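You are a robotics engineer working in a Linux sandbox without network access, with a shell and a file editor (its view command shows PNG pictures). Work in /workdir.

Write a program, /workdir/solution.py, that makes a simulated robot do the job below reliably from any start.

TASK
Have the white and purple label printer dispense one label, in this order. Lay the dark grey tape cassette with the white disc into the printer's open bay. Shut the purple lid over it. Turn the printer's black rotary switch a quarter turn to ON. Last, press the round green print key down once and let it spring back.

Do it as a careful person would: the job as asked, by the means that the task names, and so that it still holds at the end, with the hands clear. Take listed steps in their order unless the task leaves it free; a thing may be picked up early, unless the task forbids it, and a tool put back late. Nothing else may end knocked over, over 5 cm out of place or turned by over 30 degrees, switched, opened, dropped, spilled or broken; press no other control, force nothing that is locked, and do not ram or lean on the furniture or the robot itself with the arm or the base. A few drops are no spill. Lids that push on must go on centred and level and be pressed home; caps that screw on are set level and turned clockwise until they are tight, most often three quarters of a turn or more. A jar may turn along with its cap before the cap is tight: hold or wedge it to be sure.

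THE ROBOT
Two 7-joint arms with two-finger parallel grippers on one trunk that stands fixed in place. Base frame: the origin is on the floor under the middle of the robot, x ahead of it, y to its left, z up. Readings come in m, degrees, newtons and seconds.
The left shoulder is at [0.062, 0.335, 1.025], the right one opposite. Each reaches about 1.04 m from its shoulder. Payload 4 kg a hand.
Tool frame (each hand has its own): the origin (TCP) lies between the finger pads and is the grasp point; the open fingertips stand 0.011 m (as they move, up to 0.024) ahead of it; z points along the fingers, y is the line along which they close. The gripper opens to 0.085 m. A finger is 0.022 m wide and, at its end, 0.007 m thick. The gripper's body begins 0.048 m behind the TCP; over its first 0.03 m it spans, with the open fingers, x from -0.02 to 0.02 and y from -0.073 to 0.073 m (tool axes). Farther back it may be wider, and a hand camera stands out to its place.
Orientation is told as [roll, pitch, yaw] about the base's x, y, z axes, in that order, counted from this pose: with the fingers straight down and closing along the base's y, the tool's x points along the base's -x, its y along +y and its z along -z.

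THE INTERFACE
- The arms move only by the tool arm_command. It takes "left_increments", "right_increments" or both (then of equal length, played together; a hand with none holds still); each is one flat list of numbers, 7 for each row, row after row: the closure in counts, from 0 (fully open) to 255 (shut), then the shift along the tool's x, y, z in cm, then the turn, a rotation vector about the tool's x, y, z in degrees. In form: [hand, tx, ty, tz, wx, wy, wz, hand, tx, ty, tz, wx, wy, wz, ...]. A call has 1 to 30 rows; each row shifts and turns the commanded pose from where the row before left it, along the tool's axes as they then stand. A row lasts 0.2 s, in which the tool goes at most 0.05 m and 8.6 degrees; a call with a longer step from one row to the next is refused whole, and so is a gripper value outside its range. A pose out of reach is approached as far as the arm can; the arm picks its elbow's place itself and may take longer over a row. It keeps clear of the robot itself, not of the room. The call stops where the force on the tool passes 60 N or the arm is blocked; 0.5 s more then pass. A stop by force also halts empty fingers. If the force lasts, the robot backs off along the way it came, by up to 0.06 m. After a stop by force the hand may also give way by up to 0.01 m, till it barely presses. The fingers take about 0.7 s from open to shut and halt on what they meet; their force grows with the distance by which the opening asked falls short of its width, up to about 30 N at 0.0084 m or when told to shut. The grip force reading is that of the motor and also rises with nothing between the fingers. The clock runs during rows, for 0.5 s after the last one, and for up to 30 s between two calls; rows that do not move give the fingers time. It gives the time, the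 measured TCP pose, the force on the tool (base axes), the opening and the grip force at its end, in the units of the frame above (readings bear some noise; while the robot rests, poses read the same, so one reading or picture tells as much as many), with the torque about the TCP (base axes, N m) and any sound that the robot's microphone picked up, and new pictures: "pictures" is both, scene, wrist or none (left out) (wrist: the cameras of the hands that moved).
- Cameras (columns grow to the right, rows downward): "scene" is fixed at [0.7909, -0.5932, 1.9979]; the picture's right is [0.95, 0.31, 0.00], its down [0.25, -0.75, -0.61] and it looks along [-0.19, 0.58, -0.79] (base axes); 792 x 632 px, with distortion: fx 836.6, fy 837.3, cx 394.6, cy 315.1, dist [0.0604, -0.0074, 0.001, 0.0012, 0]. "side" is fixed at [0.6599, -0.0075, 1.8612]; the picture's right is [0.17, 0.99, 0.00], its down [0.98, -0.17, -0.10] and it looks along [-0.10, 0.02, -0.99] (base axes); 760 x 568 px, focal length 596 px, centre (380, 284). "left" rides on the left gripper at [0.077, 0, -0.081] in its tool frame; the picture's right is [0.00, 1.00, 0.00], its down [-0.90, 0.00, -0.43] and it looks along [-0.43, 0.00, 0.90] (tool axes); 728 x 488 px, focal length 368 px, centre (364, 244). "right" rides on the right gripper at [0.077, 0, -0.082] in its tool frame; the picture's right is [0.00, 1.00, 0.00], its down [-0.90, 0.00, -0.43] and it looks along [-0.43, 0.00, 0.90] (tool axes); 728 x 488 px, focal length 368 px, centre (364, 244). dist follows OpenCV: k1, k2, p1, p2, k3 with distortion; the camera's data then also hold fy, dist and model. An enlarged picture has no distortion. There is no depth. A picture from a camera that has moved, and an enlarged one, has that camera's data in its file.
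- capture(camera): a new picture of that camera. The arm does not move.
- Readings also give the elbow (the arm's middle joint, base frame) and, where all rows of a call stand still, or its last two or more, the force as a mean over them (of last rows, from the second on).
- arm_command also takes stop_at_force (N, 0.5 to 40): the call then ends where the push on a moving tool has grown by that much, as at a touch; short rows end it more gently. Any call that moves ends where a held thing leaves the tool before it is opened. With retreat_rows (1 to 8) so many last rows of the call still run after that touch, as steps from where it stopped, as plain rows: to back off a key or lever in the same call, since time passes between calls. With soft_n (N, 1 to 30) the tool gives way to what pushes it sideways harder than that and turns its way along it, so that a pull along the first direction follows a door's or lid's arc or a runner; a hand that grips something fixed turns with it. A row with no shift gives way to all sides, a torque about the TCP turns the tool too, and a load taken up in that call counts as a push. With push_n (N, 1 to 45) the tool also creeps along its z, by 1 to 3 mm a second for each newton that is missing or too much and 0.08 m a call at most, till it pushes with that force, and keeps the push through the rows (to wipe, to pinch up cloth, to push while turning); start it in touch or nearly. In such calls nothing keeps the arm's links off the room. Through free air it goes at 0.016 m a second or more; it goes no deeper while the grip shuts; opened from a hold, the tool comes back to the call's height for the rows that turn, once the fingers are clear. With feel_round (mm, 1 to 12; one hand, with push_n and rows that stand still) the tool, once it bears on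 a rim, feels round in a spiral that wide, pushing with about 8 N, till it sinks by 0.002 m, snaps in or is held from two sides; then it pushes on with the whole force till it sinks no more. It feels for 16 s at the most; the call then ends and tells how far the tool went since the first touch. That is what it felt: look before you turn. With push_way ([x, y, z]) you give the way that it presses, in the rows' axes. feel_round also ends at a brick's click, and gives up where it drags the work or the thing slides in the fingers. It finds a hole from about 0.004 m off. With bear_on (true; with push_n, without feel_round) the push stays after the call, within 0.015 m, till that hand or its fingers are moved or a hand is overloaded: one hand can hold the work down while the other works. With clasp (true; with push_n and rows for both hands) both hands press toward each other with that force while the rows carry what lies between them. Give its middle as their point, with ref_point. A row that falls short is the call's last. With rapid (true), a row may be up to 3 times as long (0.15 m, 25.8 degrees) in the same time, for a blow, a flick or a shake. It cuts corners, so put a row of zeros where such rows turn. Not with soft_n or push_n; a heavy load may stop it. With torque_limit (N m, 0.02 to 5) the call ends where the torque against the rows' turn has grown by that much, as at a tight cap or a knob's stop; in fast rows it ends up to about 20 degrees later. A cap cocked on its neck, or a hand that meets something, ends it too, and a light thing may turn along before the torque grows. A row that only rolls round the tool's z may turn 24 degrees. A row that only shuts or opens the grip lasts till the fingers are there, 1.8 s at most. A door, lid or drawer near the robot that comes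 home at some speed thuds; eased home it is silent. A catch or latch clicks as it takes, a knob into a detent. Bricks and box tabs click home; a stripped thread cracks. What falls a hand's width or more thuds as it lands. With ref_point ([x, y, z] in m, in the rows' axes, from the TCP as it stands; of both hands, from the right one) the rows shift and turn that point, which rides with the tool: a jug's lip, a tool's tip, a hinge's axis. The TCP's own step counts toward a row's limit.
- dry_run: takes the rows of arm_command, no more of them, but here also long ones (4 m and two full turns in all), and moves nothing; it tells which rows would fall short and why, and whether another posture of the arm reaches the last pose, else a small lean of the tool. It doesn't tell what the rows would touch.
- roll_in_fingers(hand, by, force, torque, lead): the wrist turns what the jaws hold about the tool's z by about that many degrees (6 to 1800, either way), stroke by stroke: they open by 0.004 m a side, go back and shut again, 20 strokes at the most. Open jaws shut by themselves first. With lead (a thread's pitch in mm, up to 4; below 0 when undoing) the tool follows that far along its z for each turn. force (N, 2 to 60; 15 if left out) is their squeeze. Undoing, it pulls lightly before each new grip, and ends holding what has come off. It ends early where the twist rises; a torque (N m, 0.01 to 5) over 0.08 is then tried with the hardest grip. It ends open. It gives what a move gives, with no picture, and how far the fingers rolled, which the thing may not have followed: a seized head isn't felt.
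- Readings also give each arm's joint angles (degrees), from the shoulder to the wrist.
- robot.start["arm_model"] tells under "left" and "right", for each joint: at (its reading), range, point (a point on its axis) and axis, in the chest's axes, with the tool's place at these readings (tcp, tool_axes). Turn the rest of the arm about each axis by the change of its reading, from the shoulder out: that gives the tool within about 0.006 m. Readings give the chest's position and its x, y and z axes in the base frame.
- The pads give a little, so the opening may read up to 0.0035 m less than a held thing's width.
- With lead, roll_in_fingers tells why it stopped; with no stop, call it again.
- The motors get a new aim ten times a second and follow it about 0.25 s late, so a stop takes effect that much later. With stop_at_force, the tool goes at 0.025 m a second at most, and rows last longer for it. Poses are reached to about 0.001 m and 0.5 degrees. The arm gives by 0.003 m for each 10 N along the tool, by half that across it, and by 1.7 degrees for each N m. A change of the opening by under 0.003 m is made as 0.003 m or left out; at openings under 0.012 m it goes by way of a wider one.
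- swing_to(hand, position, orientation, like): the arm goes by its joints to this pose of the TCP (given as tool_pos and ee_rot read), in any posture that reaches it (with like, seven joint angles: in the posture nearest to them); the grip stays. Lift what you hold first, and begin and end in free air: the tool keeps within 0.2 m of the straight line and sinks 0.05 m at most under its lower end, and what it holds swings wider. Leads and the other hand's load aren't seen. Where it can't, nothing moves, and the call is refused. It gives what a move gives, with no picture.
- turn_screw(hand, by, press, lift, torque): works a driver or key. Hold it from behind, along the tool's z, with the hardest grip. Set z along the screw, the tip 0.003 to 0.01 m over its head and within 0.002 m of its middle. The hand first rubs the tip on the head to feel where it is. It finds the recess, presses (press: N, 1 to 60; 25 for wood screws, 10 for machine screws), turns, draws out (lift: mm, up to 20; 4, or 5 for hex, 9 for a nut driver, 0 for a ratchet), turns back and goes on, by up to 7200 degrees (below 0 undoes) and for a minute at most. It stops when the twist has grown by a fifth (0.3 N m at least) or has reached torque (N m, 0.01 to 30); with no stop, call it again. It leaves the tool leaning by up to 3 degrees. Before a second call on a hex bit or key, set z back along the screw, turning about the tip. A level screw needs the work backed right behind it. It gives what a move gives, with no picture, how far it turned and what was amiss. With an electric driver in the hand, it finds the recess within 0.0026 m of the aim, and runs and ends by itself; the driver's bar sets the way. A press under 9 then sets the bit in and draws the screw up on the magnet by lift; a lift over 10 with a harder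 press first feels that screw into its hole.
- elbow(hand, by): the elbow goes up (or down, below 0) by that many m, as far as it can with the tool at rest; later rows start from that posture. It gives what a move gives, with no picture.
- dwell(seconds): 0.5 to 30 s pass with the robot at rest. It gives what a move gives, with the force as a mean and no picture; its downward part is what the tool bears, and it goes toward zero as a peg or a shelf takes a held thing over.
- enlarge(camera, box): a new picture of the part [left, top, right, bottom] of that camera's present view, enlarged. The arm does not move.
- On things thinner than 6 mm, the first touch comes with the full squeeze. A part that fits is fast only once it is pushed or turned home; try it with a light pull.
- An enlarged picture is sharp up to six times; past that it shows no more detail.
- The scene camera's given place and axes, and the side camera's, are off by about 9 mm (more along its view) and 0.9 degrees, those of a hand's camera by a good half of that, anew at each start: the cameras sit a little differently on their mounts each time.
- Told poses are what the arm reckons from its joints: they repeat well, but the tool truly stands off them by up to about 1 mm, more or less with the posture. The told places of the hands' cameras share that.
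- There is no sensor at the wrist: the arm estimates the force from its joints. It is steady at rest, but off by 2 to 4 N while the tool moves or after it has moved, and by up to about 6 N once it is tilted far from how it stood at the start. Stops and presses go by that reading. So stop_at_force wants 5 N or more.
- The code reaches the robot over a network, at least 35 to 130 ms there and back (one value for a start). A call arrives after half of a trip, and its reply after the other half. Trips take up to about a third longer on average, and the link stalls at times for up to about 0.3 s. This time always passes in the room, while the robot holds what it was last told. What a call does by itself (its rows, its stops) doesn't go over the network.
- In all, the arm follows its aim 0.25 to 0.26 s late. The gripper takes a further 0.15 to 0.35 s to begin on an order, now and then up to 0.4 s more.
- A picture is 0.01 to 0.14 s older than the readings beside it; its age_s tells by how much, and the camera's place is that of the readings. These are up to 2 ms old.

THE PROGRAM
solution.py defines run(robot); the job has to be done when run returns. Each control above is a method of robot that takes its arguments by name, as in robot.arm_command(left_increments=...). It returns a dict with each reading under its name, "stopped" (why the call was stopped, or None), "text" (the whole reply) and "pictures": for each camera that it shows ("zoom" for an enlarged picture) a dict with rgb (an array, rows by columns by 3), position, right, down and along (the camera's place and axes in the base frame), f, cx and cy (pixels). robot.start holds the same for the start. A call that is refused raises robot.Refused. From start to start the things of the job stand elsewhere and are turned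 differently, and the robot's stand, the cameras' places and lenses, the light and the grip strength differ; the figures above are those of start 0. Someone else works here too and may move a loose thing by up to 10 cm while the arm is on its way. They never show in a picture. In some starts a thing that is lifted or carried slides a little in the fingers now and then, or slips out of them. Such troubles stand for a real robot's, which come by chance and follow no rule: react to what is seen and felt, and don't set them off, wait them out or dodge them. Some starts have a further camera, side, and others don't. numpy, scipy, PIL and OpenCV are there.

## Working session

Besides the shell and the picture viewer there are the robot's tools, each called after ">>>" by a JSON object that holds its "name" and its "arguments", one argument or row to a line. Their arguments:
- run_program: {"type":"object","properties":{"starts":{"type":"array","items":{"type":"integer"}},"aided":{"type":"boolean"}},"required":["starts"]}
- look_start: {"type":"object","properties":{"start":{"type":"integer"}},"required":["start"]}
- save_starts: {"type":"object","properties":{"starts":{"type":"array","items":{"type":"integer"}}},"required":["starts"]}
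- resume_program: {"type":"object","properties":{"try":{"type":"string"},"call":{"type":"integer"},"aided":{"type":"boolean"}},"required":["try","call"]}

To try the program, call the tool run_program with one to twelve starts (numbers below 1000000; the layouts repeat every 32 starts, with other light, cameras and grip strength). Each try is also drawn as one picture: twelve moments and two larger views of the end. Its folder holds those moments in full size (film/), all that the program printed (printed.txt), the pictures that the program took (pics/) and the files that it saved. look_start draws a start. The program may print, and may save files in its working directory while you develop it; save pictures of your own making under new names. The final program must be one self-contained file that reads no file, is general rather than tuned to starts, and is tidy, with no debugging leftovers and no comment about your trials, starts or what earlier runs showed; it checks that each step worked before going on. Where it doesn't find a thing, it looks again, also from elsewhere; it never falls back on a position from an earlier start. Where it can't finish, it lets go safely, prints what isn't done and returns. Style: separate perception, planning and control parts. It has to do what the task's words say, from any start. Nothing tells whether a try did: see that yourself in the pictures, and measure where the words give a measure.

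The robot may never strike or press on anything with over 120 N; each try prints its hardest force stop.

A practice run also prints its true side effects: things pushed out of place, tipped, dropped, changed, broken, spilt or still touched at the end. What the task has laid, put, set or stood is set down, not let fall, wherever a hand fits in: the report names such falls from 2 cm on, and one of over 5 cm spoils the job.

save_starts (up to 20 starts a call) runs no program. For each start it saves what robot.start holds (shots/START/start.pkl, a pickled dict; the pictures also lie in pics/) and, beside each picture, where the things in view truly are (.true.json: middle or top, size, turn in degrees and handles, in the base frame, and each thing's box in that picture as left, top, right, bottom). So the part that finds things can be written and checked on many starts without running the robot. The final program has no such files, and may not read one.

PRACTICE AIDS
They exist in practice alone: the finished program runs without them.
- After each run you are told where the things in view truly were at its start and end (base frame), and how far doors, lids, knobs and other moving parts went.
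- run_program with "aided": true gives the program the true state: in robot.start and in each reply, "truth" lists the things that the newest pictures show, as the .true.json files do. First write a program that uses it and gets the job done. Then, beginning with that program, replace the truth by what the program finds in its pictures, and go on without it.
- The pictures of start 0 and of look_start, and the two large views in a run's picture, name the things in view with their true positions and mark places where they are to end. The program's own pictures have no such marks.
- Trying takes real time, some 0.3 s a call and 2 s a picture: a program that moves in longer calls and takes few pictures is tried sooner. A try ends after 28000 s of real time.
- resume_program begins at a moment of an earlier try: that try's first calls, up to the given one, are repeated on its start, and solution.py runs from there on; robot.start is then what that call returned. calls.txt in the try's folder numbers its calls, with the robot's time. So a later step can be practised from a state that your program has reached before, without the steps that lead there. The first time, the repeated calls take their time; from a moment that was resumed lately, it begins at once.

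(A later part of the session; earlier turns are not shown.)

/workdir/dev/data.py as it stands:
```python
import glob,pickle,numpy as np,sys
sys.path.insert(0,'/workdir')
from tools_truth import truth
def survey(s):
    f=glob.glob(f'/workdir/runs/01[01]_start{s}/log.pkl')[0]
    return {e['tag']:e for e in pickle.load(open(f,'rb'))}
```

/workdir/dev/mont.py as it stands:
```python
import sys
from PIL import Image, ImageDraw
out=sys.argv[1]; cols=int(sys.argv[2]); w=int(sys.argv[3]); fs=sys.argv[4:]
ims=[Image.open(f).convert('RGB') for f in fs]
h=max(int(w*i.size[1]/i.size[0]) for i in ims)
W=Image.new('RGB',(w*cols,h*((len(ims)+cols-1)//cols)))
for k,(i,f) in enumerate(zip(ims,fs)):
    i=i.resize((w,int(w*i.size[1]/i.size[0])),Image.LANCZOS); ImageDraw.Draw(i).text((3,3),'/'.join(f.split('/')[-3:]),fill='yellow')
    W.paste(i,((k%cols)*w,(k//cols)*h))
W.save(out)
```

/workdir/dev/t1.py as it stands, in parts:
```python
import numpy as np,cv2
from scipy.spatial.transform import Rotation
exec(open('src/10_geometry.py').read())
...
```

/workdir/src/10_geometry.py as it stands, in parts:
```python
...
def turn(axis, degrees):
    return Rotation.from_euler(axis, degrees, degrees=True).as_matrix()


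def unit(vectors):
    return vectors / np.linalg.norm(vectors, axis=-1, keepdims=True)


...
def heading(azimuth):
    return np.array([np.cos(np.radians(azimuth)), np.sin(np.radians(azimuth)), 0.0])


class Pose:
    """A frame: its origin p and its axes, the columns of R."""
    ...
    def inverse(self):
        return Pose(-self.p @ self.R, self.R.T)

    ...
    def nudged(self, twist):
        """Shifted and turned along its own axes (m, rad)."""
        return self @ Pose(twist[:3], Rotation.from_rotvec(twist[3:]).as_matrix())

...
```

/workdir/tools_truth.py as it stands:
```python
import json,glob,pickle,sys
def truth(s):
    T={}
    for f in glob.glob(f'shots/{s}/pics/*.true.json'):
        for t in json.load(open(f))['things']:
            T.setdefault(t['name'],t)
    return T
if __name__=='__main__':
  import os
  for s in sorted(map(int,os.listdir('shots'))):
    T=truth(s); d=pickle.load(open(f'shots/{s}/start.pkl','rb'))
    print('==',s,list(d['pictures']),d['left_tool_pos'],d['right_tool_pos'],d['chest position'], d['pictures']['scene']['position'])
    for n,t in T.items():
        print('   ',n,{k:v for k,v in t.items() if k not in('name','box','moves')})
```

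View /workdir/v/m3.png

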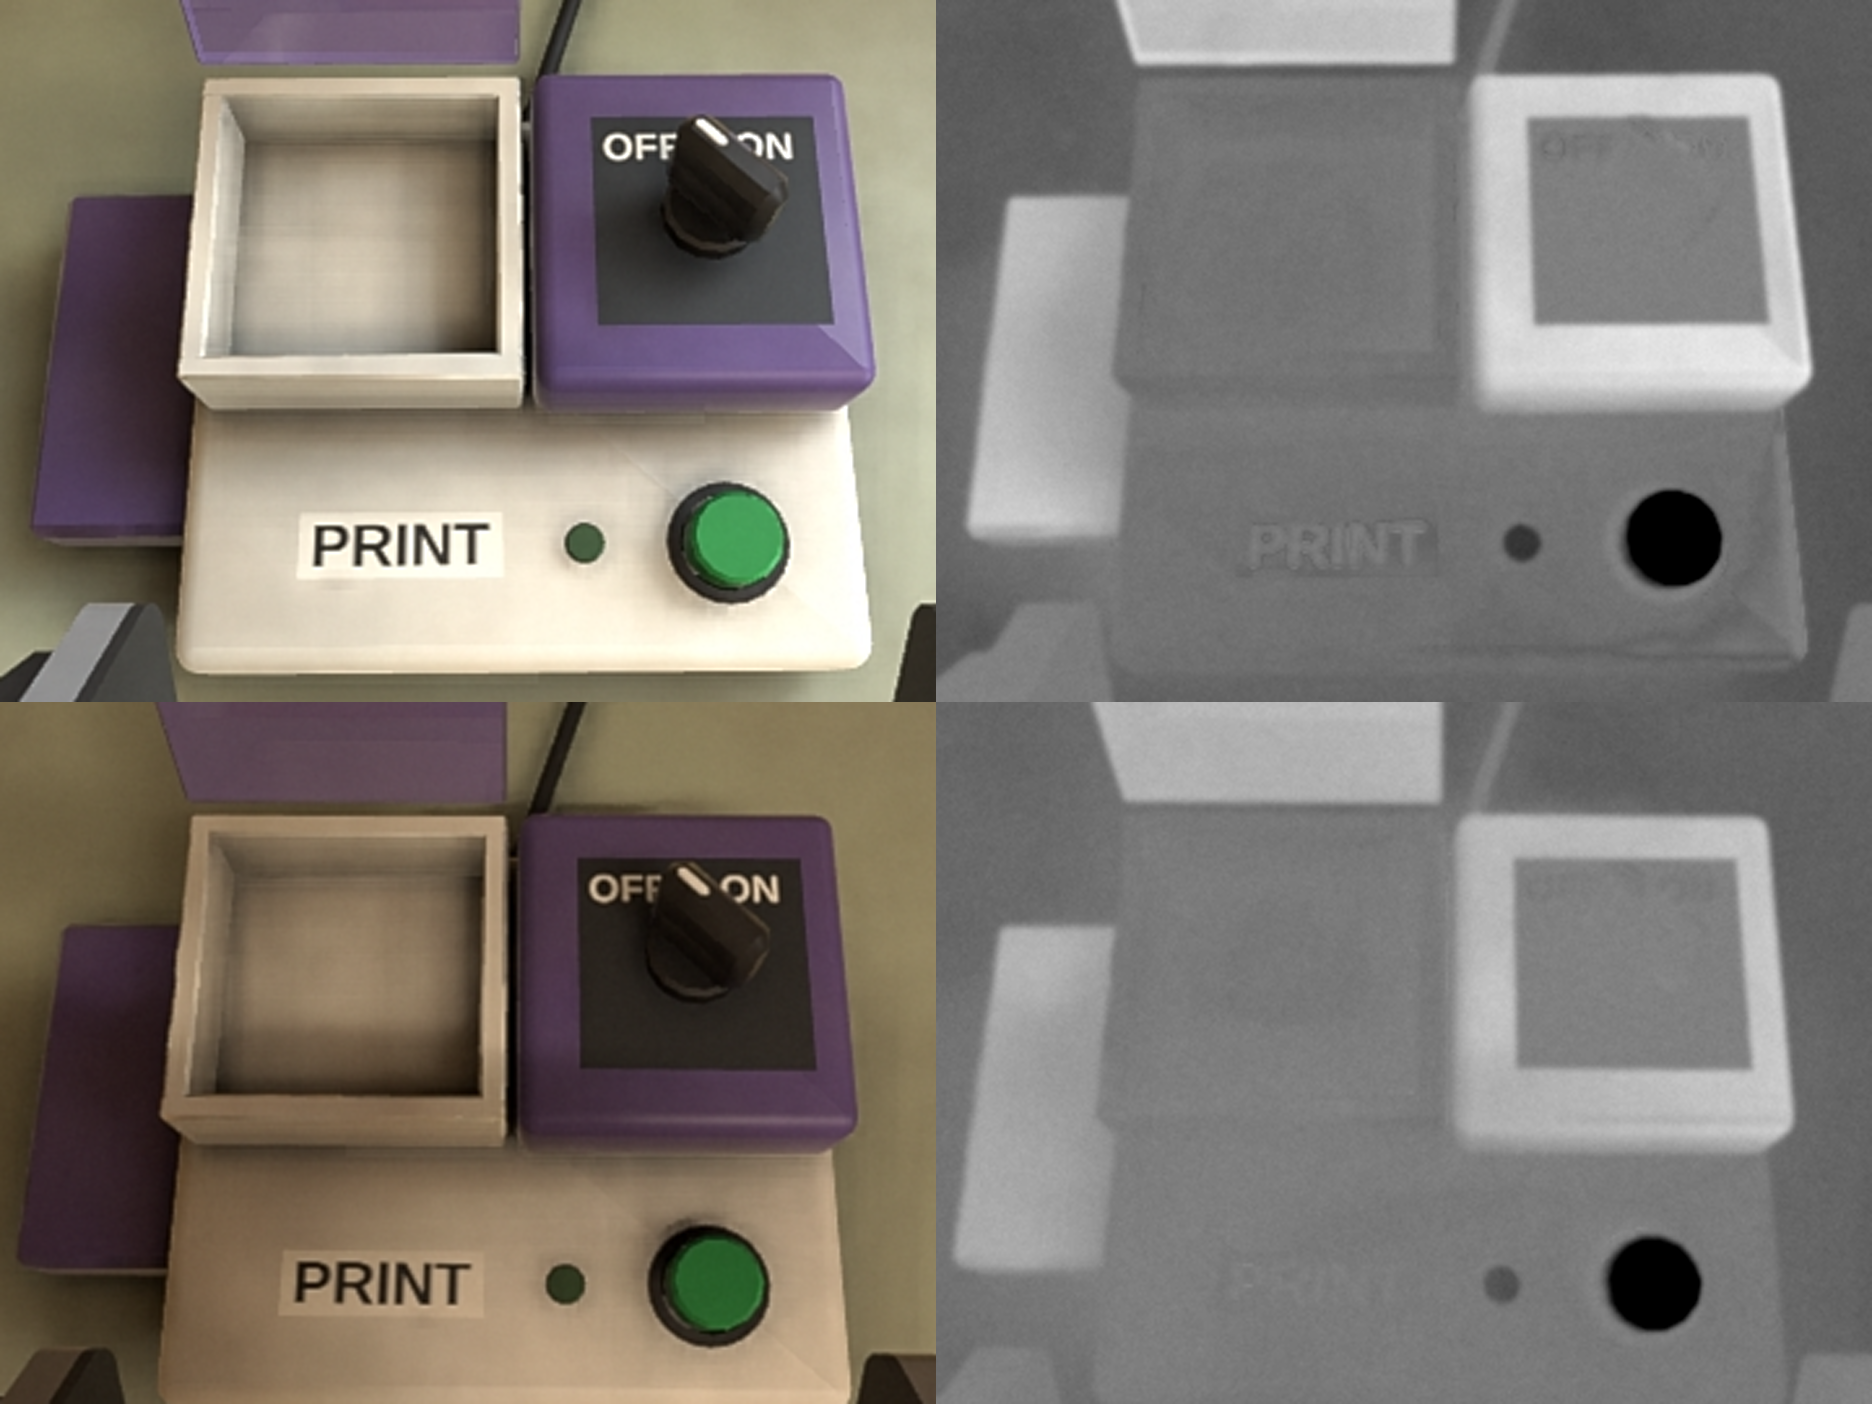

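```bash
cd /workdir && cat > src/00_head.py <<'E'
"""Makes the label printer dispense one label: cassette in, lid shut, switch on, print key."""

from dataclasses import dataclass

import cv2
import numpy as np
from scipy.spatial.transform import Rotation

E
cat > src/20_outline.py <<'E'
BRIGHT, DARK, PURPLE, NOT_PURPLE = range(4)


@dataclass
class Outline:
    """Points along a thing's edges, counterclockwise as seen from above.

    shade tells what the inside looks like against the outside. An edge may be rounded (radius)
    and may belong to an upright wall (depth), whose foot then shows from that side.
    """

    points: np.ndarray
    tangents: np.ndarray
    shade: np.ndarray
    radius: np.ndarray
    depth: np.ndarray

    def __add__(self, other):
        return Outline(*(np.concatenate(pair) for pair in zip(vars(self).values(), vars(other).values())))

    def __getitem__(self, chosen):
        return Outline(*(field[chosen] for field in vars(self).values()))


def edge(points, tangents, shade, radius, depth):
    return Outline(points, tangents, *(np.full(len(points), value) for value in (shade, radius, depth)))


def line(start, end, shade, radius=0.0, depth=0.0, count=14):
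    points = np.linspace(start, end, count + 2)[1:-1]
    return edge(points, np.tile(unit(np.subtract(end, start)), (count, 1)), shade, radius, depth)


def ring(centre, size, shade, depth=0.0, count=24):
    spokes = np.array([heading(azimuth) for azimuth in np.arange(count) * 360 / count])
    return edge(centre + size * spokes, np.cross(UP, spokes), shade, 0.0, depth)


def loop(corners, shade, radius=0.0, depth=0.0, count=14):
    sides = [line(a, b, shade, radius, depth, count) for a, b in zip(corners, np.roll(corners, -1, axis=0))]
    return sum(sides[1:], sides[0])


E
cat > src/30_view.py <<'E'
# ---------------------------------------------------------------- perception


class View:
    """A picture without distortion, with the camera that took it."""

    def __init__(self, picture, mount=Pose()):
        rgb = np.asarray(picture["rgb"], np.float32)
        self.focal = np.array([picture["f"], picture.get("fy", picture["f"])])
        self.centre = np.array([picture["cx"], picture["cy"]])
        if picture.get("dist") is not None:
            matrix = np.vstack([np.column_stack([np.diag(self.focal), self.centre]), UP])
            rgb = cv2.undistort(rgb, matrix, np.asarray(picture["dist"], float))
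        axes = np.column_stack([picture["right"], picture["down"], picture["along"]])
        self.told = Pose(picture["position"], Rotation.from_matrix(axes).as_matrix())
        self.mount = mount
        red, green, blue = cv2.split(cv2.GaussianBlur(rgb, (0, 0), 0.7))
        self.grey = (red + green + blue) / 3
        self.purple = (red + blue) / 2 - green
        self.tint = self.purple / (self.grey + 10)
        self.hidden = np.zeros(self.grey.shape, np.uint8)

    @property
    def camera(self):
        return self.told @ self.mount

    def project(self, points, camera=None):
        local = (camera or self.camera).local(points)
        return local[..., :2] / np.maximum(local[..., 2:], 1e-3) * self.focal + self.centre

    def ray(self, pixel):
        """The line of sight through a pixel, one metre deep."""
        return self.camera.R @ np.append((pixel - self.centre) / self.focal, 1.0)

    def hide(self, points, margin=5):
        """Marks what lies behind the hull of these points."""
        hull = cv2.convexHull(np.clip(self.project(points), -5000, 5000).astype(np.int32))
        cv2.fillConvexPoly(self.hidden, hull, 1)
        cv2.polylines(self.hidden, [hull], True, 1, 2 * margin)

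    def sample(self, image, pixels):
        """The image's values at these pixels; NaN outside of it and where it is hidden."""
        coordinates = np.moveaxis(pixels[..., ::-1], -1, 0)
        values = map_coordinates(image, coordinates, order=1, cval=np.nan, prefilter=False)
        return np.where(map_coordinates(self.hidden, coordinates, order=0), np.nan, values)

    def silhouette(self, outline, pose):
        """The outline's points as they bound the thing from here, and its outward normals in the picture."""
        normals = unit(np.cross(outline.tangents, pose.local(self.camera.p) - outline.points))
        points = outline.points + outline.radius[:, None] * normals
        points[:, 2] -= outline.depth * (normals[:, 2] < 0)
        along = unit(self.project(pose.at(points + 1e-4 * outline.tangents)) - self.project(pose.at(points)))
        return points, np.column_stack([-along[:, 1], along[:, 0]])

    def match(self, outline, pose, reach):
        """Seeks each edge within reach pixels: gives points, normals, pixels found and the number in view."""
        points, normals = self.silhouette(outline, pose)
        pixels = self.project(pose.at(points))
        offsets = np.arange(-reach - 1.5, reach + 1.6, 0.5)
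        probes = pixels[:, None] + offsets[:, None] * normals[:, None]
        grey = self.sample(self.grey, probes)
        by_colour = outline.shade[:, None] >= PURPLE
        profile = np.where(by_colour, 2.5 * self.sample(self.purple, probes), grey)
        profile *= np.where(outline.shade % 2, -1, 1)[:, None]
        drop = np.nan_to_num(profile[:, :-4] - profile[:, 4:])
        offsets = offsets[2:-2]
        best = 1 + np.argmax((drop * (1 - 0.5 * (offsets / reach) ** 2))[:, 1:-1], axis=1)
        rows = np.arange(len(best))
        best = np.clip(best + np.argmax([drop[rows, best + k] for k in (-1, 0, 1)], axis=0) - 1, 1, len(offsets) - 2)
        before, peak, after = (drop[rows, best + k] for k in (-1, 0, 1))
        in_view = np.isfinite(grey[:, len(offsets) // 2 + np.array([-2, 6])]).all(axis=1)
        found = in_view & (peak >= np.maximum(before, after)) & (peak > 3 + 0.07 * np.nan_to_num(grey[rows, best + 2]))
        shift = offsets[best] + 0.25 * (after - before) / np.maximum(2 * peak - before - after, 1e-6)
        return points[found], normals[found], (pixels + shift[:, None] * normals)[found], in_view.sum()


@dataclass
class Fit:
    pose: Pose
    mount: Pose
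    share: float
    count: int


def fit_outline(views, outline, guess, spread, reaches, mount_spread=None):
    """Moves a thing, and with mount_spread the camera on its mount too, till its outline meets the edges seen.

    The spreads tell how far each of the six coordinates is likely to be off (m, rad). The fit's share
    is the part of the outline that was met in the worst of the views.
    """
    sigma = np.concatenate([spread, np.zeros(6) if mount_spread is None else mount_spread])
    basis = np.diag(sigma)[:, sigma > 0]
    first_mount = views[0].mount
    x = np.zeros(basis.shape[1])

    def place(values):
        twists = basis @ values
        return guess.nudged(twists[:6]), first_mount.nudged(twists[6:])

    def misses(values):
        pose, mount = place(values)
        return [np.sum((view.project(pose.at(points), view.told @ mount) - pixels) * normals, axis=1)
                for view, (points, normals, pixels, _) in zip(views, matches)]

    for reach in reaches:
        pose, mount = place(x)
        for view in views:
            view.mount = mount
        matches = [view.match(outline, pose, reach) for view in views]
        for tolerance in (0.6, 0.3, 0.2, 0.2):
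            miss = np.concatenate(misses(x))
            slopes = np.array([np.concatenate(misses(x + step)) - miss for step in 1e-3 * np.eye(len(x))]) / 1e-3
            weighted = slopes / (1 + (miss / (tolerance * reach)) ** 2) / (0.3 * reach) ** 2
            x = x - np.linalg.solve(weighted @ slopes.T + np.eye(len(x)), weighted @ miss + x)
    met = [np.sum(np.abs(miss) < 1.5) for miss in misses(x)]
    share = min(count / max(match[3], 1) for count, match in zip(met, matches))
    return Fit(*place(x), share, min(met))


E
sed -i 's/^from scipy.spatial/from scipy.ndimage import map_coordinates\nfrom scipy.spatial/' src/00_head.py
cat > dev/fitmodel.py <<'E'
import sys;sys.path.insert(0,'/workdir/dev')
for f in ('00_head','10_geometry','20_outline','30_view'): exec(open(f'/workdir/src/{f}.py').read())
from data import *
P0=dict(pn=-.027,pf=.027,pw=.028,pzn=.002,pzf=.0046,py=-.085,
  bf=.036,br=-.121,bl=-.049,brad=.004,bz=-.004,
  tf=.005,tl=.09,tz=-.035,tn=-.08,
  kx=-.075,ky=-.09,kr=.011,kz=-.013,kd=.006,cr=.015,cz=-.02,cd=.005,lx=-.075,ly=-.055,lr=.005,lz=-.022,
  rf=.04,rl=.04,rr=-.04,rin=-.034,rif=.034,rz=0.)
def model(q):
    q=type('Q',(),q)
    parts={}
    c=[(q.pn,q.py-q.pw,q.pzn),(q.pf,q.py-q.pw,q.pzf),(q.pf,q.py+q.pw,q.pzf),(q.pn,q.py+q.pw,q.pzn)]
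    for i,n in enumerate(('plR','plF','plL','plN')): parts[n]=line(c[i],c[(i+1)%4],NOT_PURPLE)
    parts['blF']=line((q.bf,-.12,q.bz),(q.bf,-.055,q.bz),PURPLE,q.brad)
    parts['blR']=line((-.035,q.br,q.bz),(.035,q.br,q.bz),PURPLE,q.brad,0.016)
    parts['blL']=line((.035,q.bl,q.bz),(-.035,q.bl,q.bz),PURPLE,q.brad)
    parts['trF']=line((q.tf,.065,q.tz),(q.tf,.088,q.tz),PURPLE,count=6)
    parts['trL']=line((0,q.tl,q.tz),(-.075,q.tl,q.tz),PURPLE)
    parts['key']=ring((q.kx,q.ky,q.kz),q.kr,NOT_PURPLE,q.kd)
    parts['col']=ring((q.kx,q.ky,q.cz),q.cr,DARK,q.cd)
    parts['lamp']=ring((q.lx,q.ly,q.lz),q.lr,DARK,0.002,count=12)
    parts['rimF']=line((q.rf,-.038,q.rz),(q.rf,.038,q.rz),BRIGHT)
    parts['rimL']=line((.03,q.rl,q.rz),(-.038,q.rl,q.rz),BRIGHT)
    parts['rimR']=line((-.038,q.rr,q.rz),(.038,q.rr,q.rz),BRIGHT)
    parts['rinN']=line((q.rin,.032,q.rz),(q.rin,-.032,q.rz),DARK)
    parts['rinF']=line((q.rif,-.032,q.rz),(q.rif,.032,q.rz),DARK)
    names=np.concatenate([[n]*len(o.points) for n,o in parts.items()])
    o=list(parts.values())
    return sum(o[1:],o[0]),names
def hide_fingers(v,w=0.085):
    T=v.told@Pose([0.077,0,-0.0815],Rotation.from_euler('xyz',[-25.5,0,90],degrees=True).as_matrix()).inverse()
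    for sg in (1,-1):
        v.hide(T.at([(x,sg*y,z) for x in(-.011,.011) for y,z in((w/2,.012),(w/2+.008,.012),(w/2,-.03),(w/2+.02,-.03))]),8)
        v.hide(T.at([(x,sg*y,z) for x in(-.02,.02) for y,z in((w/2-.005,-.03),(.075,-.03),(.075,-.06),(.02,-.06))]),8)
def draw(v,o,pose,name,reach=3,crop=None,z=3):
    pts,nn=v.silhouette(o,pose);px=v.project(pose.at(pts));m=v.match(o,pose,reach)
    im=np.dstack([v.grey+v.purple*2/3,v.grey-v.purple,v.grey+v.purple*2/3])*np.where(v.hidden,0.5,1)[...,None]
    im=cv2.resize(np.clip(im*1.3,0,255).astype(np.uint8),None,fx=z,fy=z,interpolation=cv2.INTER_CUBIC)
    for p in px: cv2.circle(im,tuple(np.int32((p+.5)*z)),2,(0,0,255),-1)
    for p in m[2]: cv2.circle(im,tuple(np.int32((p+.5)*z)),1,(0,255,255),-1)
    a=np.maximum(0,np.int32(px.min(0)*z-60));b=np.int32(px.max(0)*z+60)
    cv2.imwrite(name,im[a[1]:b[1],a[0]:b[0]])
def load(s,tags=('s0','s1','s2','s3','s4','s5')):
    L=survey(s);T=truth(s)
    pose=Pose(np.array(T['label printer cassette bay']['top'])+[0,0,.02])
    return [View(L[k]['pic']) for k in tags],pose
if __name__=='__main__':
    o,names=model(P0);D={}
    for s in range(20):
        V,pose=load(s)
        f=fit_outline(V,o[o.shade>=PURPLE],pose,np.zeros(6),(20,10,5),[.01]*3+[.02]*3)
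        for v in V: v.mount=f.mount;hide_fingers(v)
        f=fit_outline(V,o,pose,np.zeros(6),(5,3),[.01]*3+[.02]*3)
        print(s,(f.mount.p*1e3).round(1),Rotation.from_matrix(f.mount.R).as_rotvec(degrees=True).round(2),round(f.share,2),f.count)
        D[s]=f.mount
        if s==0:
            for i,v in enumerate(V): draw(v,o,pose,f'v/o{i}.png',5)
    pickle.dump({s:(m.p,m.R) for s,m in D.items()},open('dev/mounts0.pkl','wb'))
E
time python3 dev/fitmodel.py && python3 dev/mont.py v/m4.png 2 900 v/o0.png v/o3.png
```

```text
0 [-8.8  2.3  1.7] [ 0.61  1.37 -0.07] 0.58 145
1 [ -2.8   3.  -10.7] [0.12 1.11 0.01] 0.59 147
2 [-4.1 -9.4 -7.3] [-1.32  0.99  0.14] 0.39 97
3 [ 0.5 -0.6 -8.1] [-0.12  0.85  0.2 ] 0.48 119
4 [  1.9 -12.3  -4.8] [-0.92  1.5  -0.08] 0.43 106
5 [ 0.7 -2.8 -7.4] [-1.4   0.66  0.29] 0.37 92
6 [-2.3  2.9  1.5] [0.   1.   0.17] 0.58 143
7 [  3.1 -11.7  -0. ] [-1.57 -0.63 -0.46] 0.37 91
8 [-9.1  0.9 -5.5] [ 0.26  1.71 -0.02] 0.62 153
9 [-6.4 -6.2 -2.8] [-0.88  1.48 -0.43] 0.53 131
10 [ -3.4  -1.2 -13.4] [-0.42  1.16 -0.58] 0.64 158
11 [ 0.1 -3.3 -1.6] [-0.7   0.78 -0.12] 0.43 107
12 [ 0.8 -4.9 -2.8] [-1.28  1.11  0.06] 0.52 129
13 [-4.5  2.  -3.3] [-0.57  0.47  0.26] 0.6 150
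14 [ -3.1  -6.3 -18.4] [-2.03  0.9  -0.2 ] 0.56 140
15 [-5.7  1.   0.7] [-0.72  1.48  0.65] 0.5 125
16 [1.3 0.5 1.4] [-0.2   0.93  0.  ] 0.46 115
17 [-2.4 -6.2  2.7] [-0.9   0.66  0.21] 0.53 132
18 [-2.1  1.4 -0.1] [-0.97  0.42 -0.42] 0.62 154
19 [ -5.2 -10.1  -3.4] [-0.93  1.21 -0.21] 0.59 147
real	0m2.171s
user	0m2.118s
sys	0m0.182s
```

View /workdir/v/m4.png

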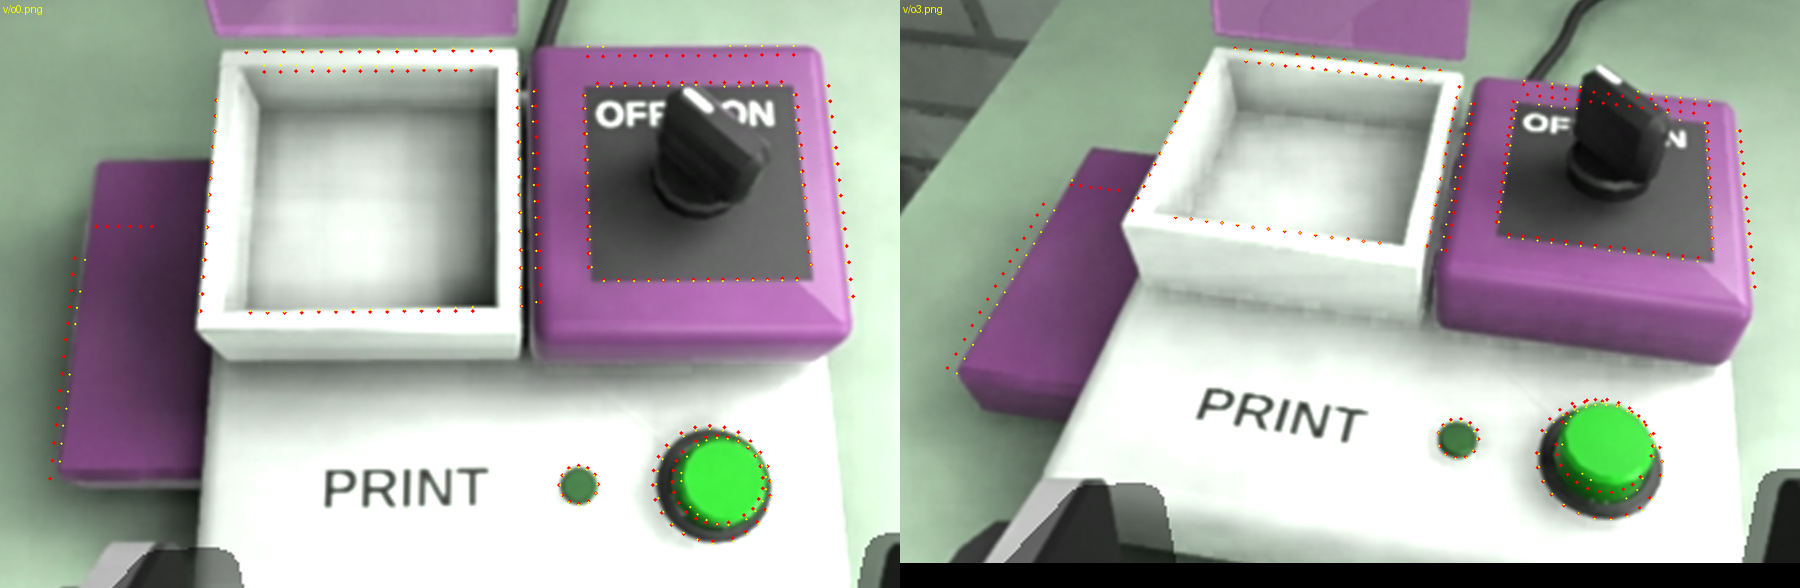

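```bash
cd /workdir && cat > dev/fit2.py <<'E'
import sys;sys.path.insert(0,'/workdir/dev')
from fitmodel import *
q=dict(P0);q.update(tf=.032,tl=.087,pzn=.001,pzf=.001,bf=.038)
keys=list(q)
M={s:Pose(*m) for s,m in pickle.load(open('dev/mounts0.pkl','rb')).items()}
data={s:load(s) for s in range(20)}
X={s:np.r_[M[s].p,Rotation.from_matrix(M[s].R).as_rotvec(),0] for s in M}
SIG=np.array([.005,.005,.007,.01,.01,.01,float(sys.argv[1])])
def match_idx(v,o,pose,reach):
    pts,_=v.silhouette(o,pose);m=v.match(o,pose,reach)
    idx=[np.argmin(np.abs(pts-p).sum(1)) for p in m[0]]
    return np.array(idx),m[1],m[2]
def setv(s,x):
    for v in data[s][0]: v.mount=Pose().nudged(x[:6]);v.focal=np.array([368.5,368.5])*(1+x[6])
def res(s,o,x,ms):
    setv(s,x);V,pose=data[s]
    return np.concatenate([np.sum((v.project(pose.at(v.silhouette(o,pose)[0][i]))-px)*n,1) for v,(i,n,px) in zip(V,ms)])
for it,reach in enumerate((8,6,5,4,3,3,3,3)):
    o,names=model(q);os_=[model({**q,k:q[k]+1e-5})[0] for k in keys]
    n=len(keys);H=np.eye(n+140);g=np.zeros(n+140);H[:n,:n]=np.eye(n)/0.01**2;allr=[];alln=[]
    for s in range(20):
        setv(s,X[s]);V,pose=data[s]
        for v in V: v.hidden[:]=0;hide_fingers(v)
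        ms=[match_idx(v,o,pose,reach) for v in V]
        r=res(s,o,X[s],ms)
        J=np.array([(res(s,o2,X[s],ms)-r)/1e-5 for o2 in os_]+[(res(s,o,X[s]+e*1e-5,ms)-r)/1e-5 for e in np.eye(7)])
        w=1/(1+(r/(0.25*reach))**2)/1.5**2
        ix=np.r_[:n,n+7*s:n+7*s+7];H[np.ix_(ix,ix)]+=(J*w)@J.T;g[ix]+=(J*w)@r
        j=ix[n:];H[j,j]+=1/SIG**2-1;g[j]+=X[s]/SIG**2
        allr.append(r);alln.append(np.concatenate([names[m[0]] for m in ms]))
    d=-np.linalg.solve(H,g)
    for k,dd in zip(keys,d): q[k]+=dd
    for s in range(20): X[s]+=d[n+7*s:n+7*s+7]
    r=np.concatenate(allr);nn=np.concatenate(alln)
    print(it,np.median(np.abs(r)).round(3),len(r))
print({k:round(float(v)*1e3,1) for k,v in q.items()})
print({str(k):(round(float(np.median(np.abs(r[nn==k]))),2),round(float((nn==k).sum()/(names==k).sum()/120),2)) for k in dict.fromkeys(names)})
A=np.array([X[s] for s in range(20)])*[1e3,1e3,1e3,57.3,57.3,57.3,100]
print(A.mean(0).round(2),A.std(0).round(2))
pickle.dump((q,X),open('dev/fit2.pkl','wb'))
for i,v in enumerate(data[0][0]): draw(v,o,data[0][1],f'v/o{i}.png',3)
E
time python3 dev/fit2.py 0.02; python3 dev/fit2.py 0.00001 | tail -4;  python3 dev/mont.py v/m4.png 2 900 v/o0.png v/o3.png
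```

```text
0 0.937 28852
1 0.45 29056
2 0.414 28934
3 0.406 28778
4 0.393 28450
5 0.388 28457
6 0.383 28449
7 0.381 28463
{'pn': -27.6, 'pf': 26.6, 'pw': 27.1, 'pzn': 0.8, 'pzf': 0.8, 'py': -84.4, 'bf': 40.1, 'br': -120.9, 'bl': -43.9, 'brad': 0.2, 'bz': -2.0, 'tf': 28.1, 'tl': 87.6, 'tz': -40.0, 'tn': -80.0, 'kx': -74.6, 'ky': -89.5, 'kr': 10.7, 'kz': -14.3, 'kd': -0.8, 'cr': 14.4, 'cz': -21.3, 'cd': 2.8, 'lx': -74.5, 'ly': -54.8, 'lr': 4.7, 'lz': -22.1, 'rf': 38.6, 'rl': 38.4, 'rr': -39.9, 'rin': -34.4, 'rif': 32.9, 'rz': -0.2}
{'plR': (0.3, 0.98), 'plF': (0.35, 0.85), 'plL': (0.35, 0.99), 'plN': (0.34, 0.99), 'blF': (0.32, 0.97), 'blR': (0.3, 0.99), 'blL': (0.49, 0.86), 'trF': (0.41, 0.98), 'trL': (0.41, 0.79), 'key': (0.42, 0.96), 'col': (0.38, 1.0), 'lamp': (0.35, 1.0), 'rimF': (0.33, 1.0), 'rimL': (0.41, 0.99), 'rimR': (0.49, 1.0), 'rinN': (0.39, 0.99), 'rinF': (0.6, 0.91)}
[ 1.18 -0.32  2.3  -0.07  0.11 -0.11 -0.06] [2.34 3.37 5.54 0.35 0.33 0.27 1.36]
7 0.387 28444
{'pn': -27.6, 'pf': 26.7, 'pw': 27.1, 'pzn': 0.8, 'pzf': 0.8, 'py': -84.4, 'bf': 40.3, 'br': -121.1, 'bl': -43.8, 'brad': 0.2, 'bz': -2.1, 'tf': 28.1, 'tl': 87.7, 'tz': -40.0, 'tn': -80.0, 'kx': -74.7, 'ky': -89.6, 'kr': 10.7, 'kz': -14.4, 'kd': -0.8, 'cr': 14.5, 'cz': -21.4, 'cd': 2.7, 'lx': -74.5, 'ly': -54.8, 'lr': 4.7, 'lz': -22.1, 'rf': 38.7, 'rl': 38.5, 'rr': -39.9, 'rin': -34.4, 'rif': 33.0, 'rz': -0.3}
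{'plR': (0.31, 0.98), 'plF': (0.35, 0.85), 'plL': (0.36, 0.99), 'plN': (0.33, 0.99), 'blF': (0.3, 0.96), 'blR': (0.31, 0.99), 'blL': (0.49, 0.86), 'trF': (0.44, 0.98), 'trL': (0.46, 0.79), 'key': (0.42, 0.96), 'col': (0.38, 1.0), 'lamp': (0.36, 1.0), 'rimF': (0.34, 1.0), 'rimL': (0.41, 1.0), 'rimR': (0.48, 1.0), 'rinN': (0.39, 0.99), 'rinF': (0.59, 0.91)}
[ 1.08 -0.17  1.96 -0.04  0.13 -0.11 -0.  ] [2.32 3.42 5.15 0.36 0.35 0.27 0.  ]
real	0m9.026s
user	0m16.175s
sys	0m0.667s
```

View /workdir/v/m4.png

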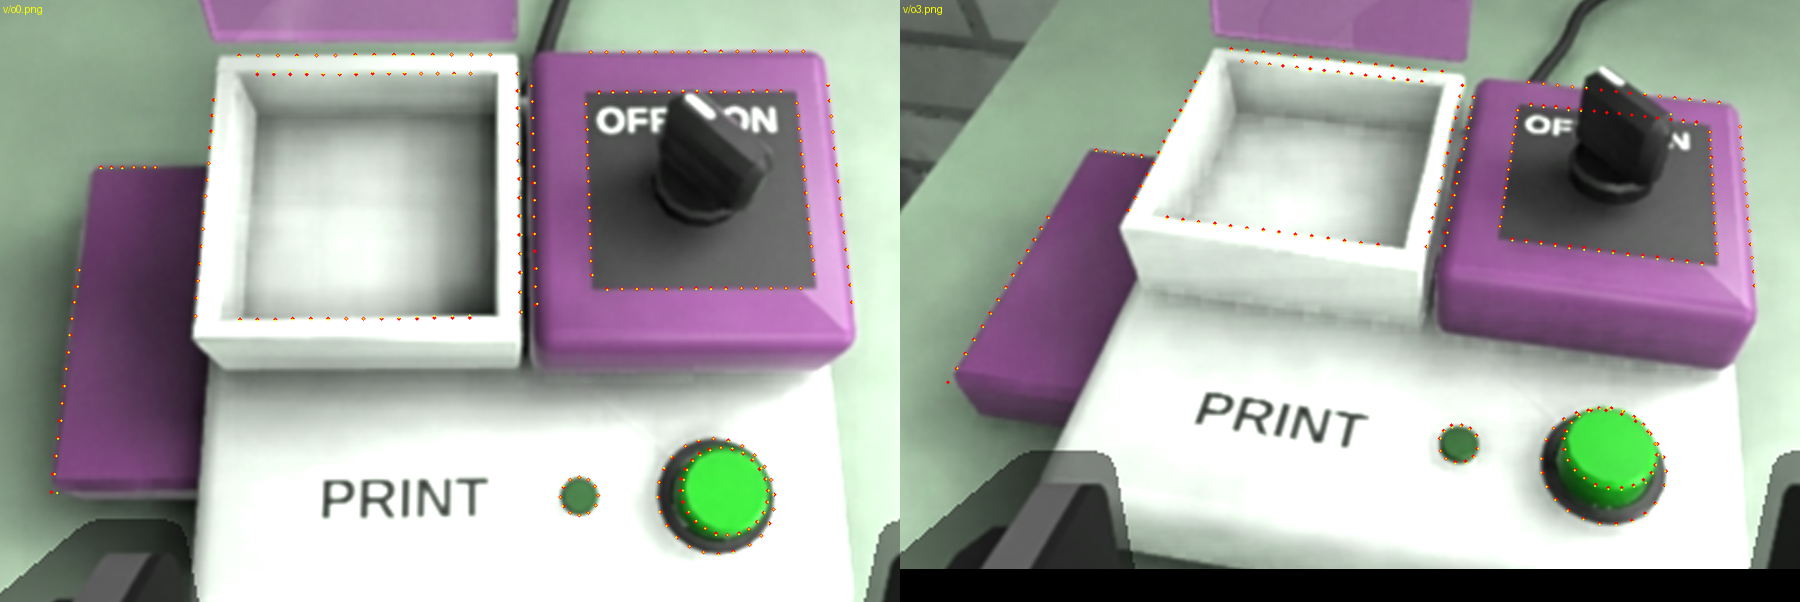

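```bash
cd /workdir && cat > dev/fit3.py <<'E'
import sys;sys.path.insert(0,'/workdir/dev')
from fitmodel import *
q,X=pickle.load(open('dev/fit2.pkl','rb'))
o,names=model(q)
rng=np.random.default_rng(0)
for tags in (('s0','s1','s2','s3','s4','s5'),('s0','s1','s2','s3','s4'),('s1','s2','s3','s5'),('s1','s2','s3','s4'),('s0','s1','s2'),('s0','s1','s2','s5'),('over','s0','s1','s2','s3','s4','s5')):
    E=[];Mm=[]
    for s in range(20):
        V,pose=load(s,tags)
        g=pose.nudged(np.r_[rng.normal(0,.004,3),0,0,rng.normal(0,.02)])
        sp=[.02,.02,.02,0,0,.1];ms=[.004,.004,.007,.008,.008,.008]
        f=fit_outline(V,o[o.shade>=PURPLE],g,sp,(25,12,6),ms)
        for v in V: v.mount=f.mount;hide_fingers(v)
        f=fit_outline(V,o,f.pose,sp,(5,3,3),ms)
        E.append(np.r_[(f.pose.p-pose.p)*1e3,f.pose.yaw,f.share]);Mm.append((f.mount.p-X[s][:3])*1e3)
    E=np.array(E);print(tags,'mean',E.mean(0).round(2),'sd',E.std(0).round(2),'max',np.abs(E).max(0).round(1),'minshare',E[:,4].min().round(2),'mount',np.std(Mm,0).round(2))
E
time python3 dev/fit3.py
```

```text
('s0', 's1', 's2', 's3', 's4', 's5') mean [-0.13  0.05 -0.04  0.07  0.92] sd [1.06 0.93 0.47 0.34 0.02] max [2.2 2.2 1.1 0.7 0.9] minshare 0.87 mount [0.65 1.21 0.45]
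('s0', 's1', 's2', 's3', 's4') mean [-0.04  0.04 -0.09 -0.01  0.92] sd [1.1  0.92 0.44 0.28 0.01] max [2.5 2.2 0.8 0.6 0.9] minshare 0.91 mount [0.83 1.26 0.46]
('s1', 's2', 's3', 's5') mean [-0.18  0.04 -0.01  0.08  0.92] sd [1.02 0.94 0.51 0.31 0.02] max [2.1 2.3 1.4 0.6 0.9] minshare 0.88 mount [0.63 1.12 0.49]
('s1', 's2', 's3', 's4') mean [-0.06  0.03 -0.07 -0.02  0.93] sd [1.15 0.93 0.44 0.27 0.01] max [2.7 2.2 0.9 0.6 0.9] minshare 0.9 mount [0.89 1.25 0.49]
('s0', 's1', 's2') mean [ 0.16  0.01 -0.31 -0.01  0.93] sd [0.84 0.92 0.79 0.2  0.02] max [1.4 2.1 1.7 0.5 1. ] minshare 0.9 mount [0.89 1.1  0.86]
('s0', 's1', 's2', 's5') mean [-0.22  0.07  0.    0.13  0.93] sd [0.84 0.93 0.7  0.38 0.02] max [1.6 2.2 1.9 1.  1. ] minshare 0.9 mount [0.67 0.94 0.69]
('over', 's0', 's1', 's2', 's3', 's4', 's5') mean [-0.16  0.03  0.04 -0.02  0.91] sd [0.97 0.91 0.47 0.13 0.03] max [2.3 2.2 1.1 0.4 0.9] minshare 0.81 mount [0.72 1.16 0.45]
real	0m10.546s
user	0m10.464s
sys	0m0.284s
```

```bash
cd /workdir && cat > dev/fit4.py <<'E'
import sys;sys.path.insert(0,'/workdir/dev')
from fitmodel import *
q,X=pickle.load(open('dev/fit2.pkl','rb'))
o,names=model(q)
CAM=Pose([0.077,0,-0.0815],Rotation.from_euler('xyz',[-25.5,0,90],degrees=True).as_matrix())
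ims=[];Ms={}
for s in range(20):
    V,pose=load(s)
    sp=[.02,.02,.02,0,0,.1];ms=[.004,.004,.007,.008,.008,.008]
    f=fit_outline(V,o[o.shade>=PURPLE],pose,sp,(25,12,6),ms)
    for v in V: v.mount=f.mount;hide_fingers(v)
    f=fit_outline(V,o,f.pose,sp,(5,3,3),ms);Ms[s]=(f.mount.p,f.mount.R,f.pose.p,f.pose.R)
    if s not in (0,1,2,4,5,7,8,14):continue
    v=V[0];v.mount=f.mount;T=v.told@CAM.inverse();z=3
    im=cv2.resize(np.clip(survey(s)['s0']['pic']['rgb']*1.5,0,255).astype(np.uint8),None,fx=z,fy=z,interpolation=cv2.INTER_CUBIC)
    for sg in(1,-1):
        h=.0426
        for seg in ([(-.011,h,-.026),(-.011,h,.011)],[(-.011,h,.011),(.011,h,.011)],[(.011,h,.011),(.011,h,-.026)],[(.011,h,.011),(.011,h+.007,.011)],[(.011,h+.007,.011),(.011,h+.007,-.026)]):
            for p in v.project(T.at(np.linspace(*seg,8)*[1,sg,1])): cv2.circle(im,tuple(np.int32((p+.5)*z)),2,(255,0,0),-1)
    ims.append(np.hstack([im[290*z:450*z,130*z:270*z],im[290*z:450*z,460*z:600*z]]))
cv2.imwrite('v/m5.png',cv2.resize(np.vstack([np.hstack(ims[i:i+2]) for i in (0,2,4)])[...,::-1],None,fx=1,fy=1))
pickle.dump(Ms,open('dev/mounts1.pkl','wb'))
E
python3 dev/fit4.py
```

```text
(no output)
```

View /workdir/v/m5.png

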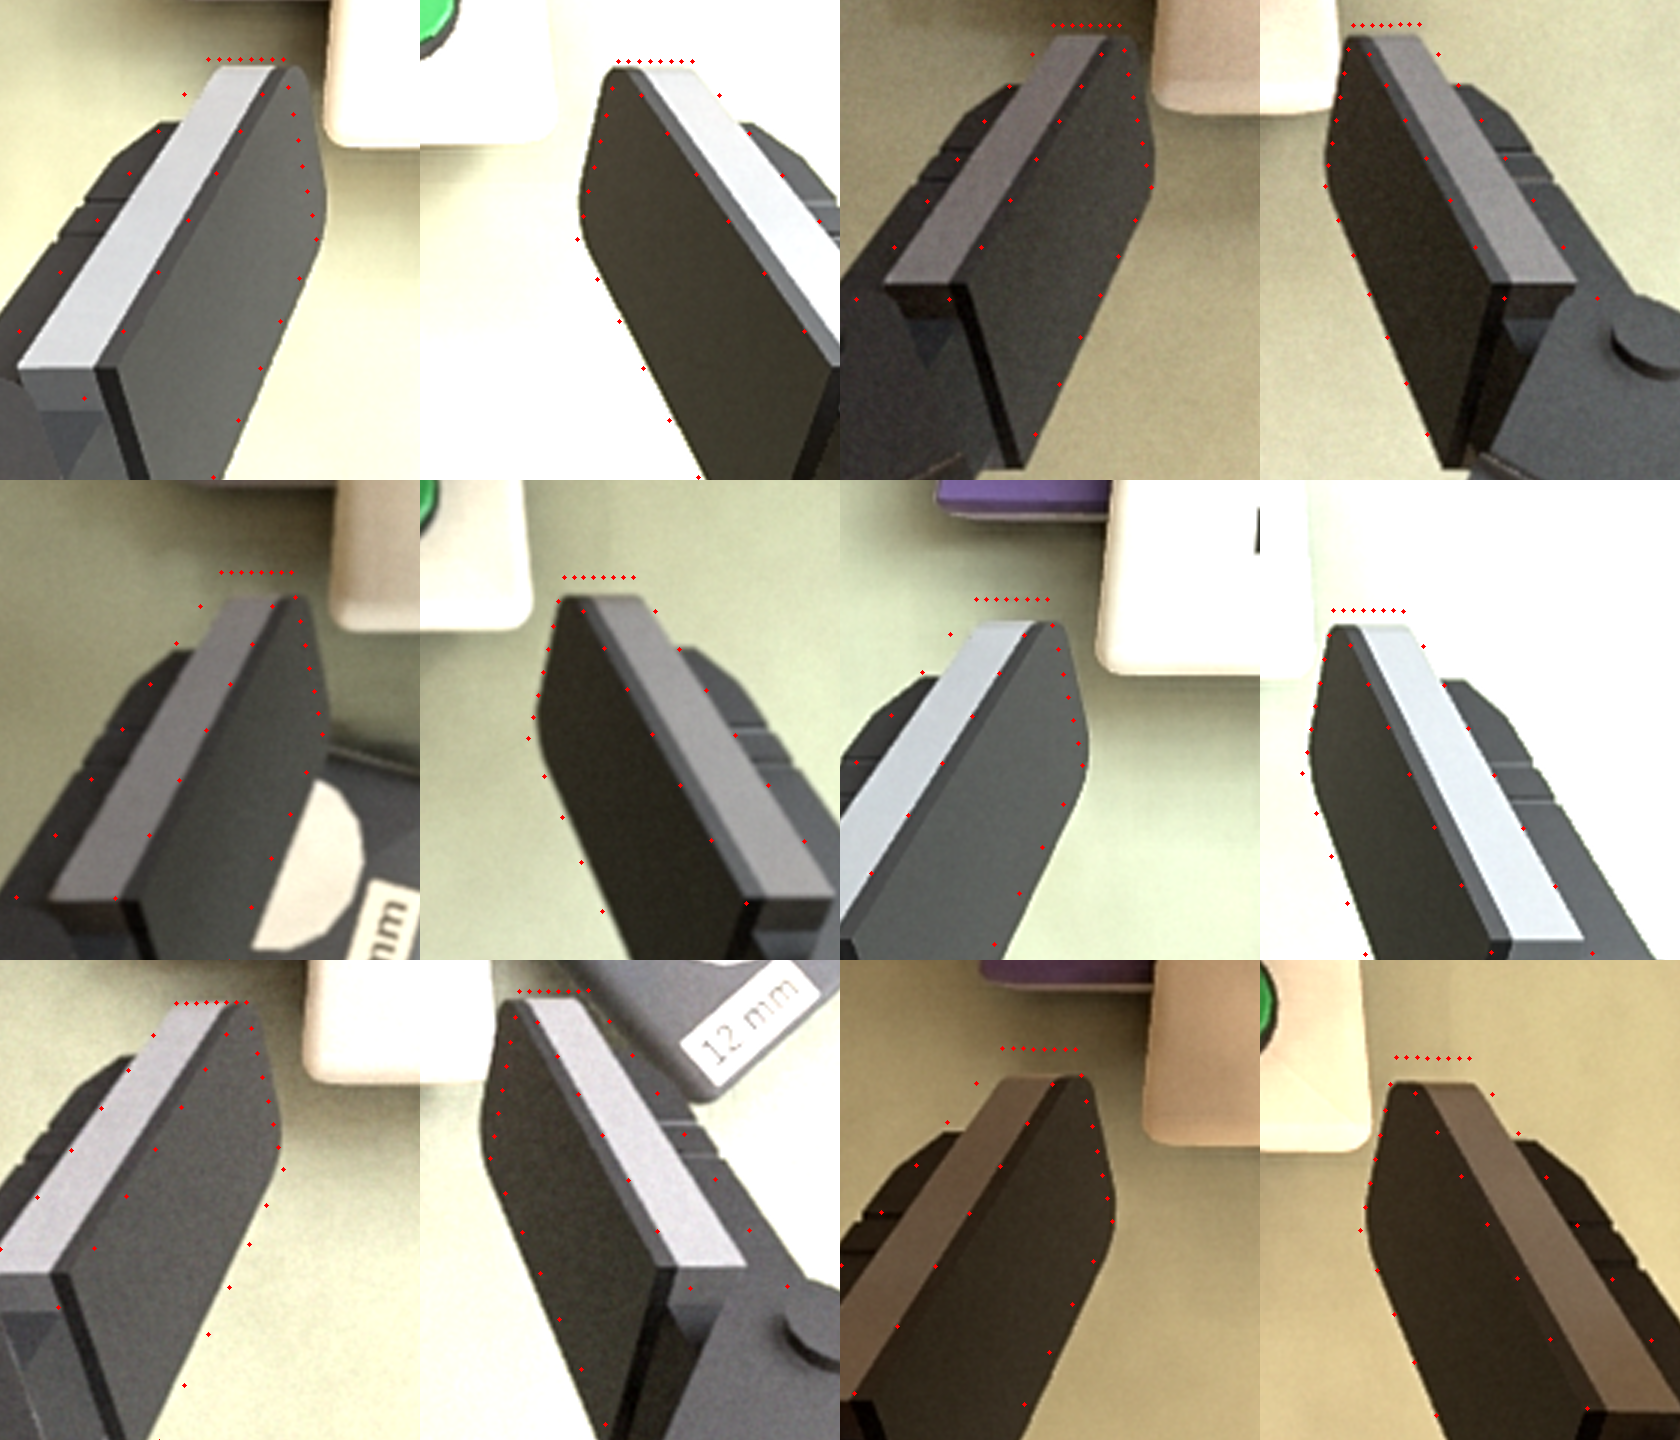

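```bash
cd /workdir && cat > dev/cas1.py <<'E'
import sys;sys.path.insert(0,'/workdir/dev')
from fitmodel import *
Ms=pickle.load(open('dev/mounts1.pkl','rb'))
g=(np.arange(400)-199.5)*0.00022
G=np.stack([*np.meshgrid(g,-g),np.full((400,400),.008)],-1)
ims=[]
for s in range(20):
    L=survey(s);c=truth(s)['tape cassette'];T=truth(s)
    off=Ms[s][2]-(np.array(T['label printer cassette bay']['top'])+[0,0,.02])
    pose=Pose(np.array(c['centre'])+off,turn('z',c['yaw']))
    for k in('c0','c1'):
        v=View(L[k]['pic'],Pose(*Ms[s][:2]))
        im=v.sample(v.grey,v.project(pose.at(G)));ims.append(im/np.percentile(im,92)*230)
m=np.mean(ims,0)
out=np.vstack([np.hstack([m,*ims[1:8:2][:3]]),np.hstack(ims[9:16:2])]).clip(0,255).astype(np.uint8)
out=cv2.cvtColor(out,cv2.COLOR_GRAY2BGR)
for k in range(-4,5):
    x=int(199.5+k*10/0.22);cv2.line(out,(x,0),(x,399),(0,0,255) if k==0 else (0,160,0),1);cv2.line(out,(0,x),(399,x),(0,0,255) if k==0 else (0,160,0),1)
cv2.imwrite('v/m6.png',out)
E
python3 dev/cas1.py
```

```text
(no output)
```

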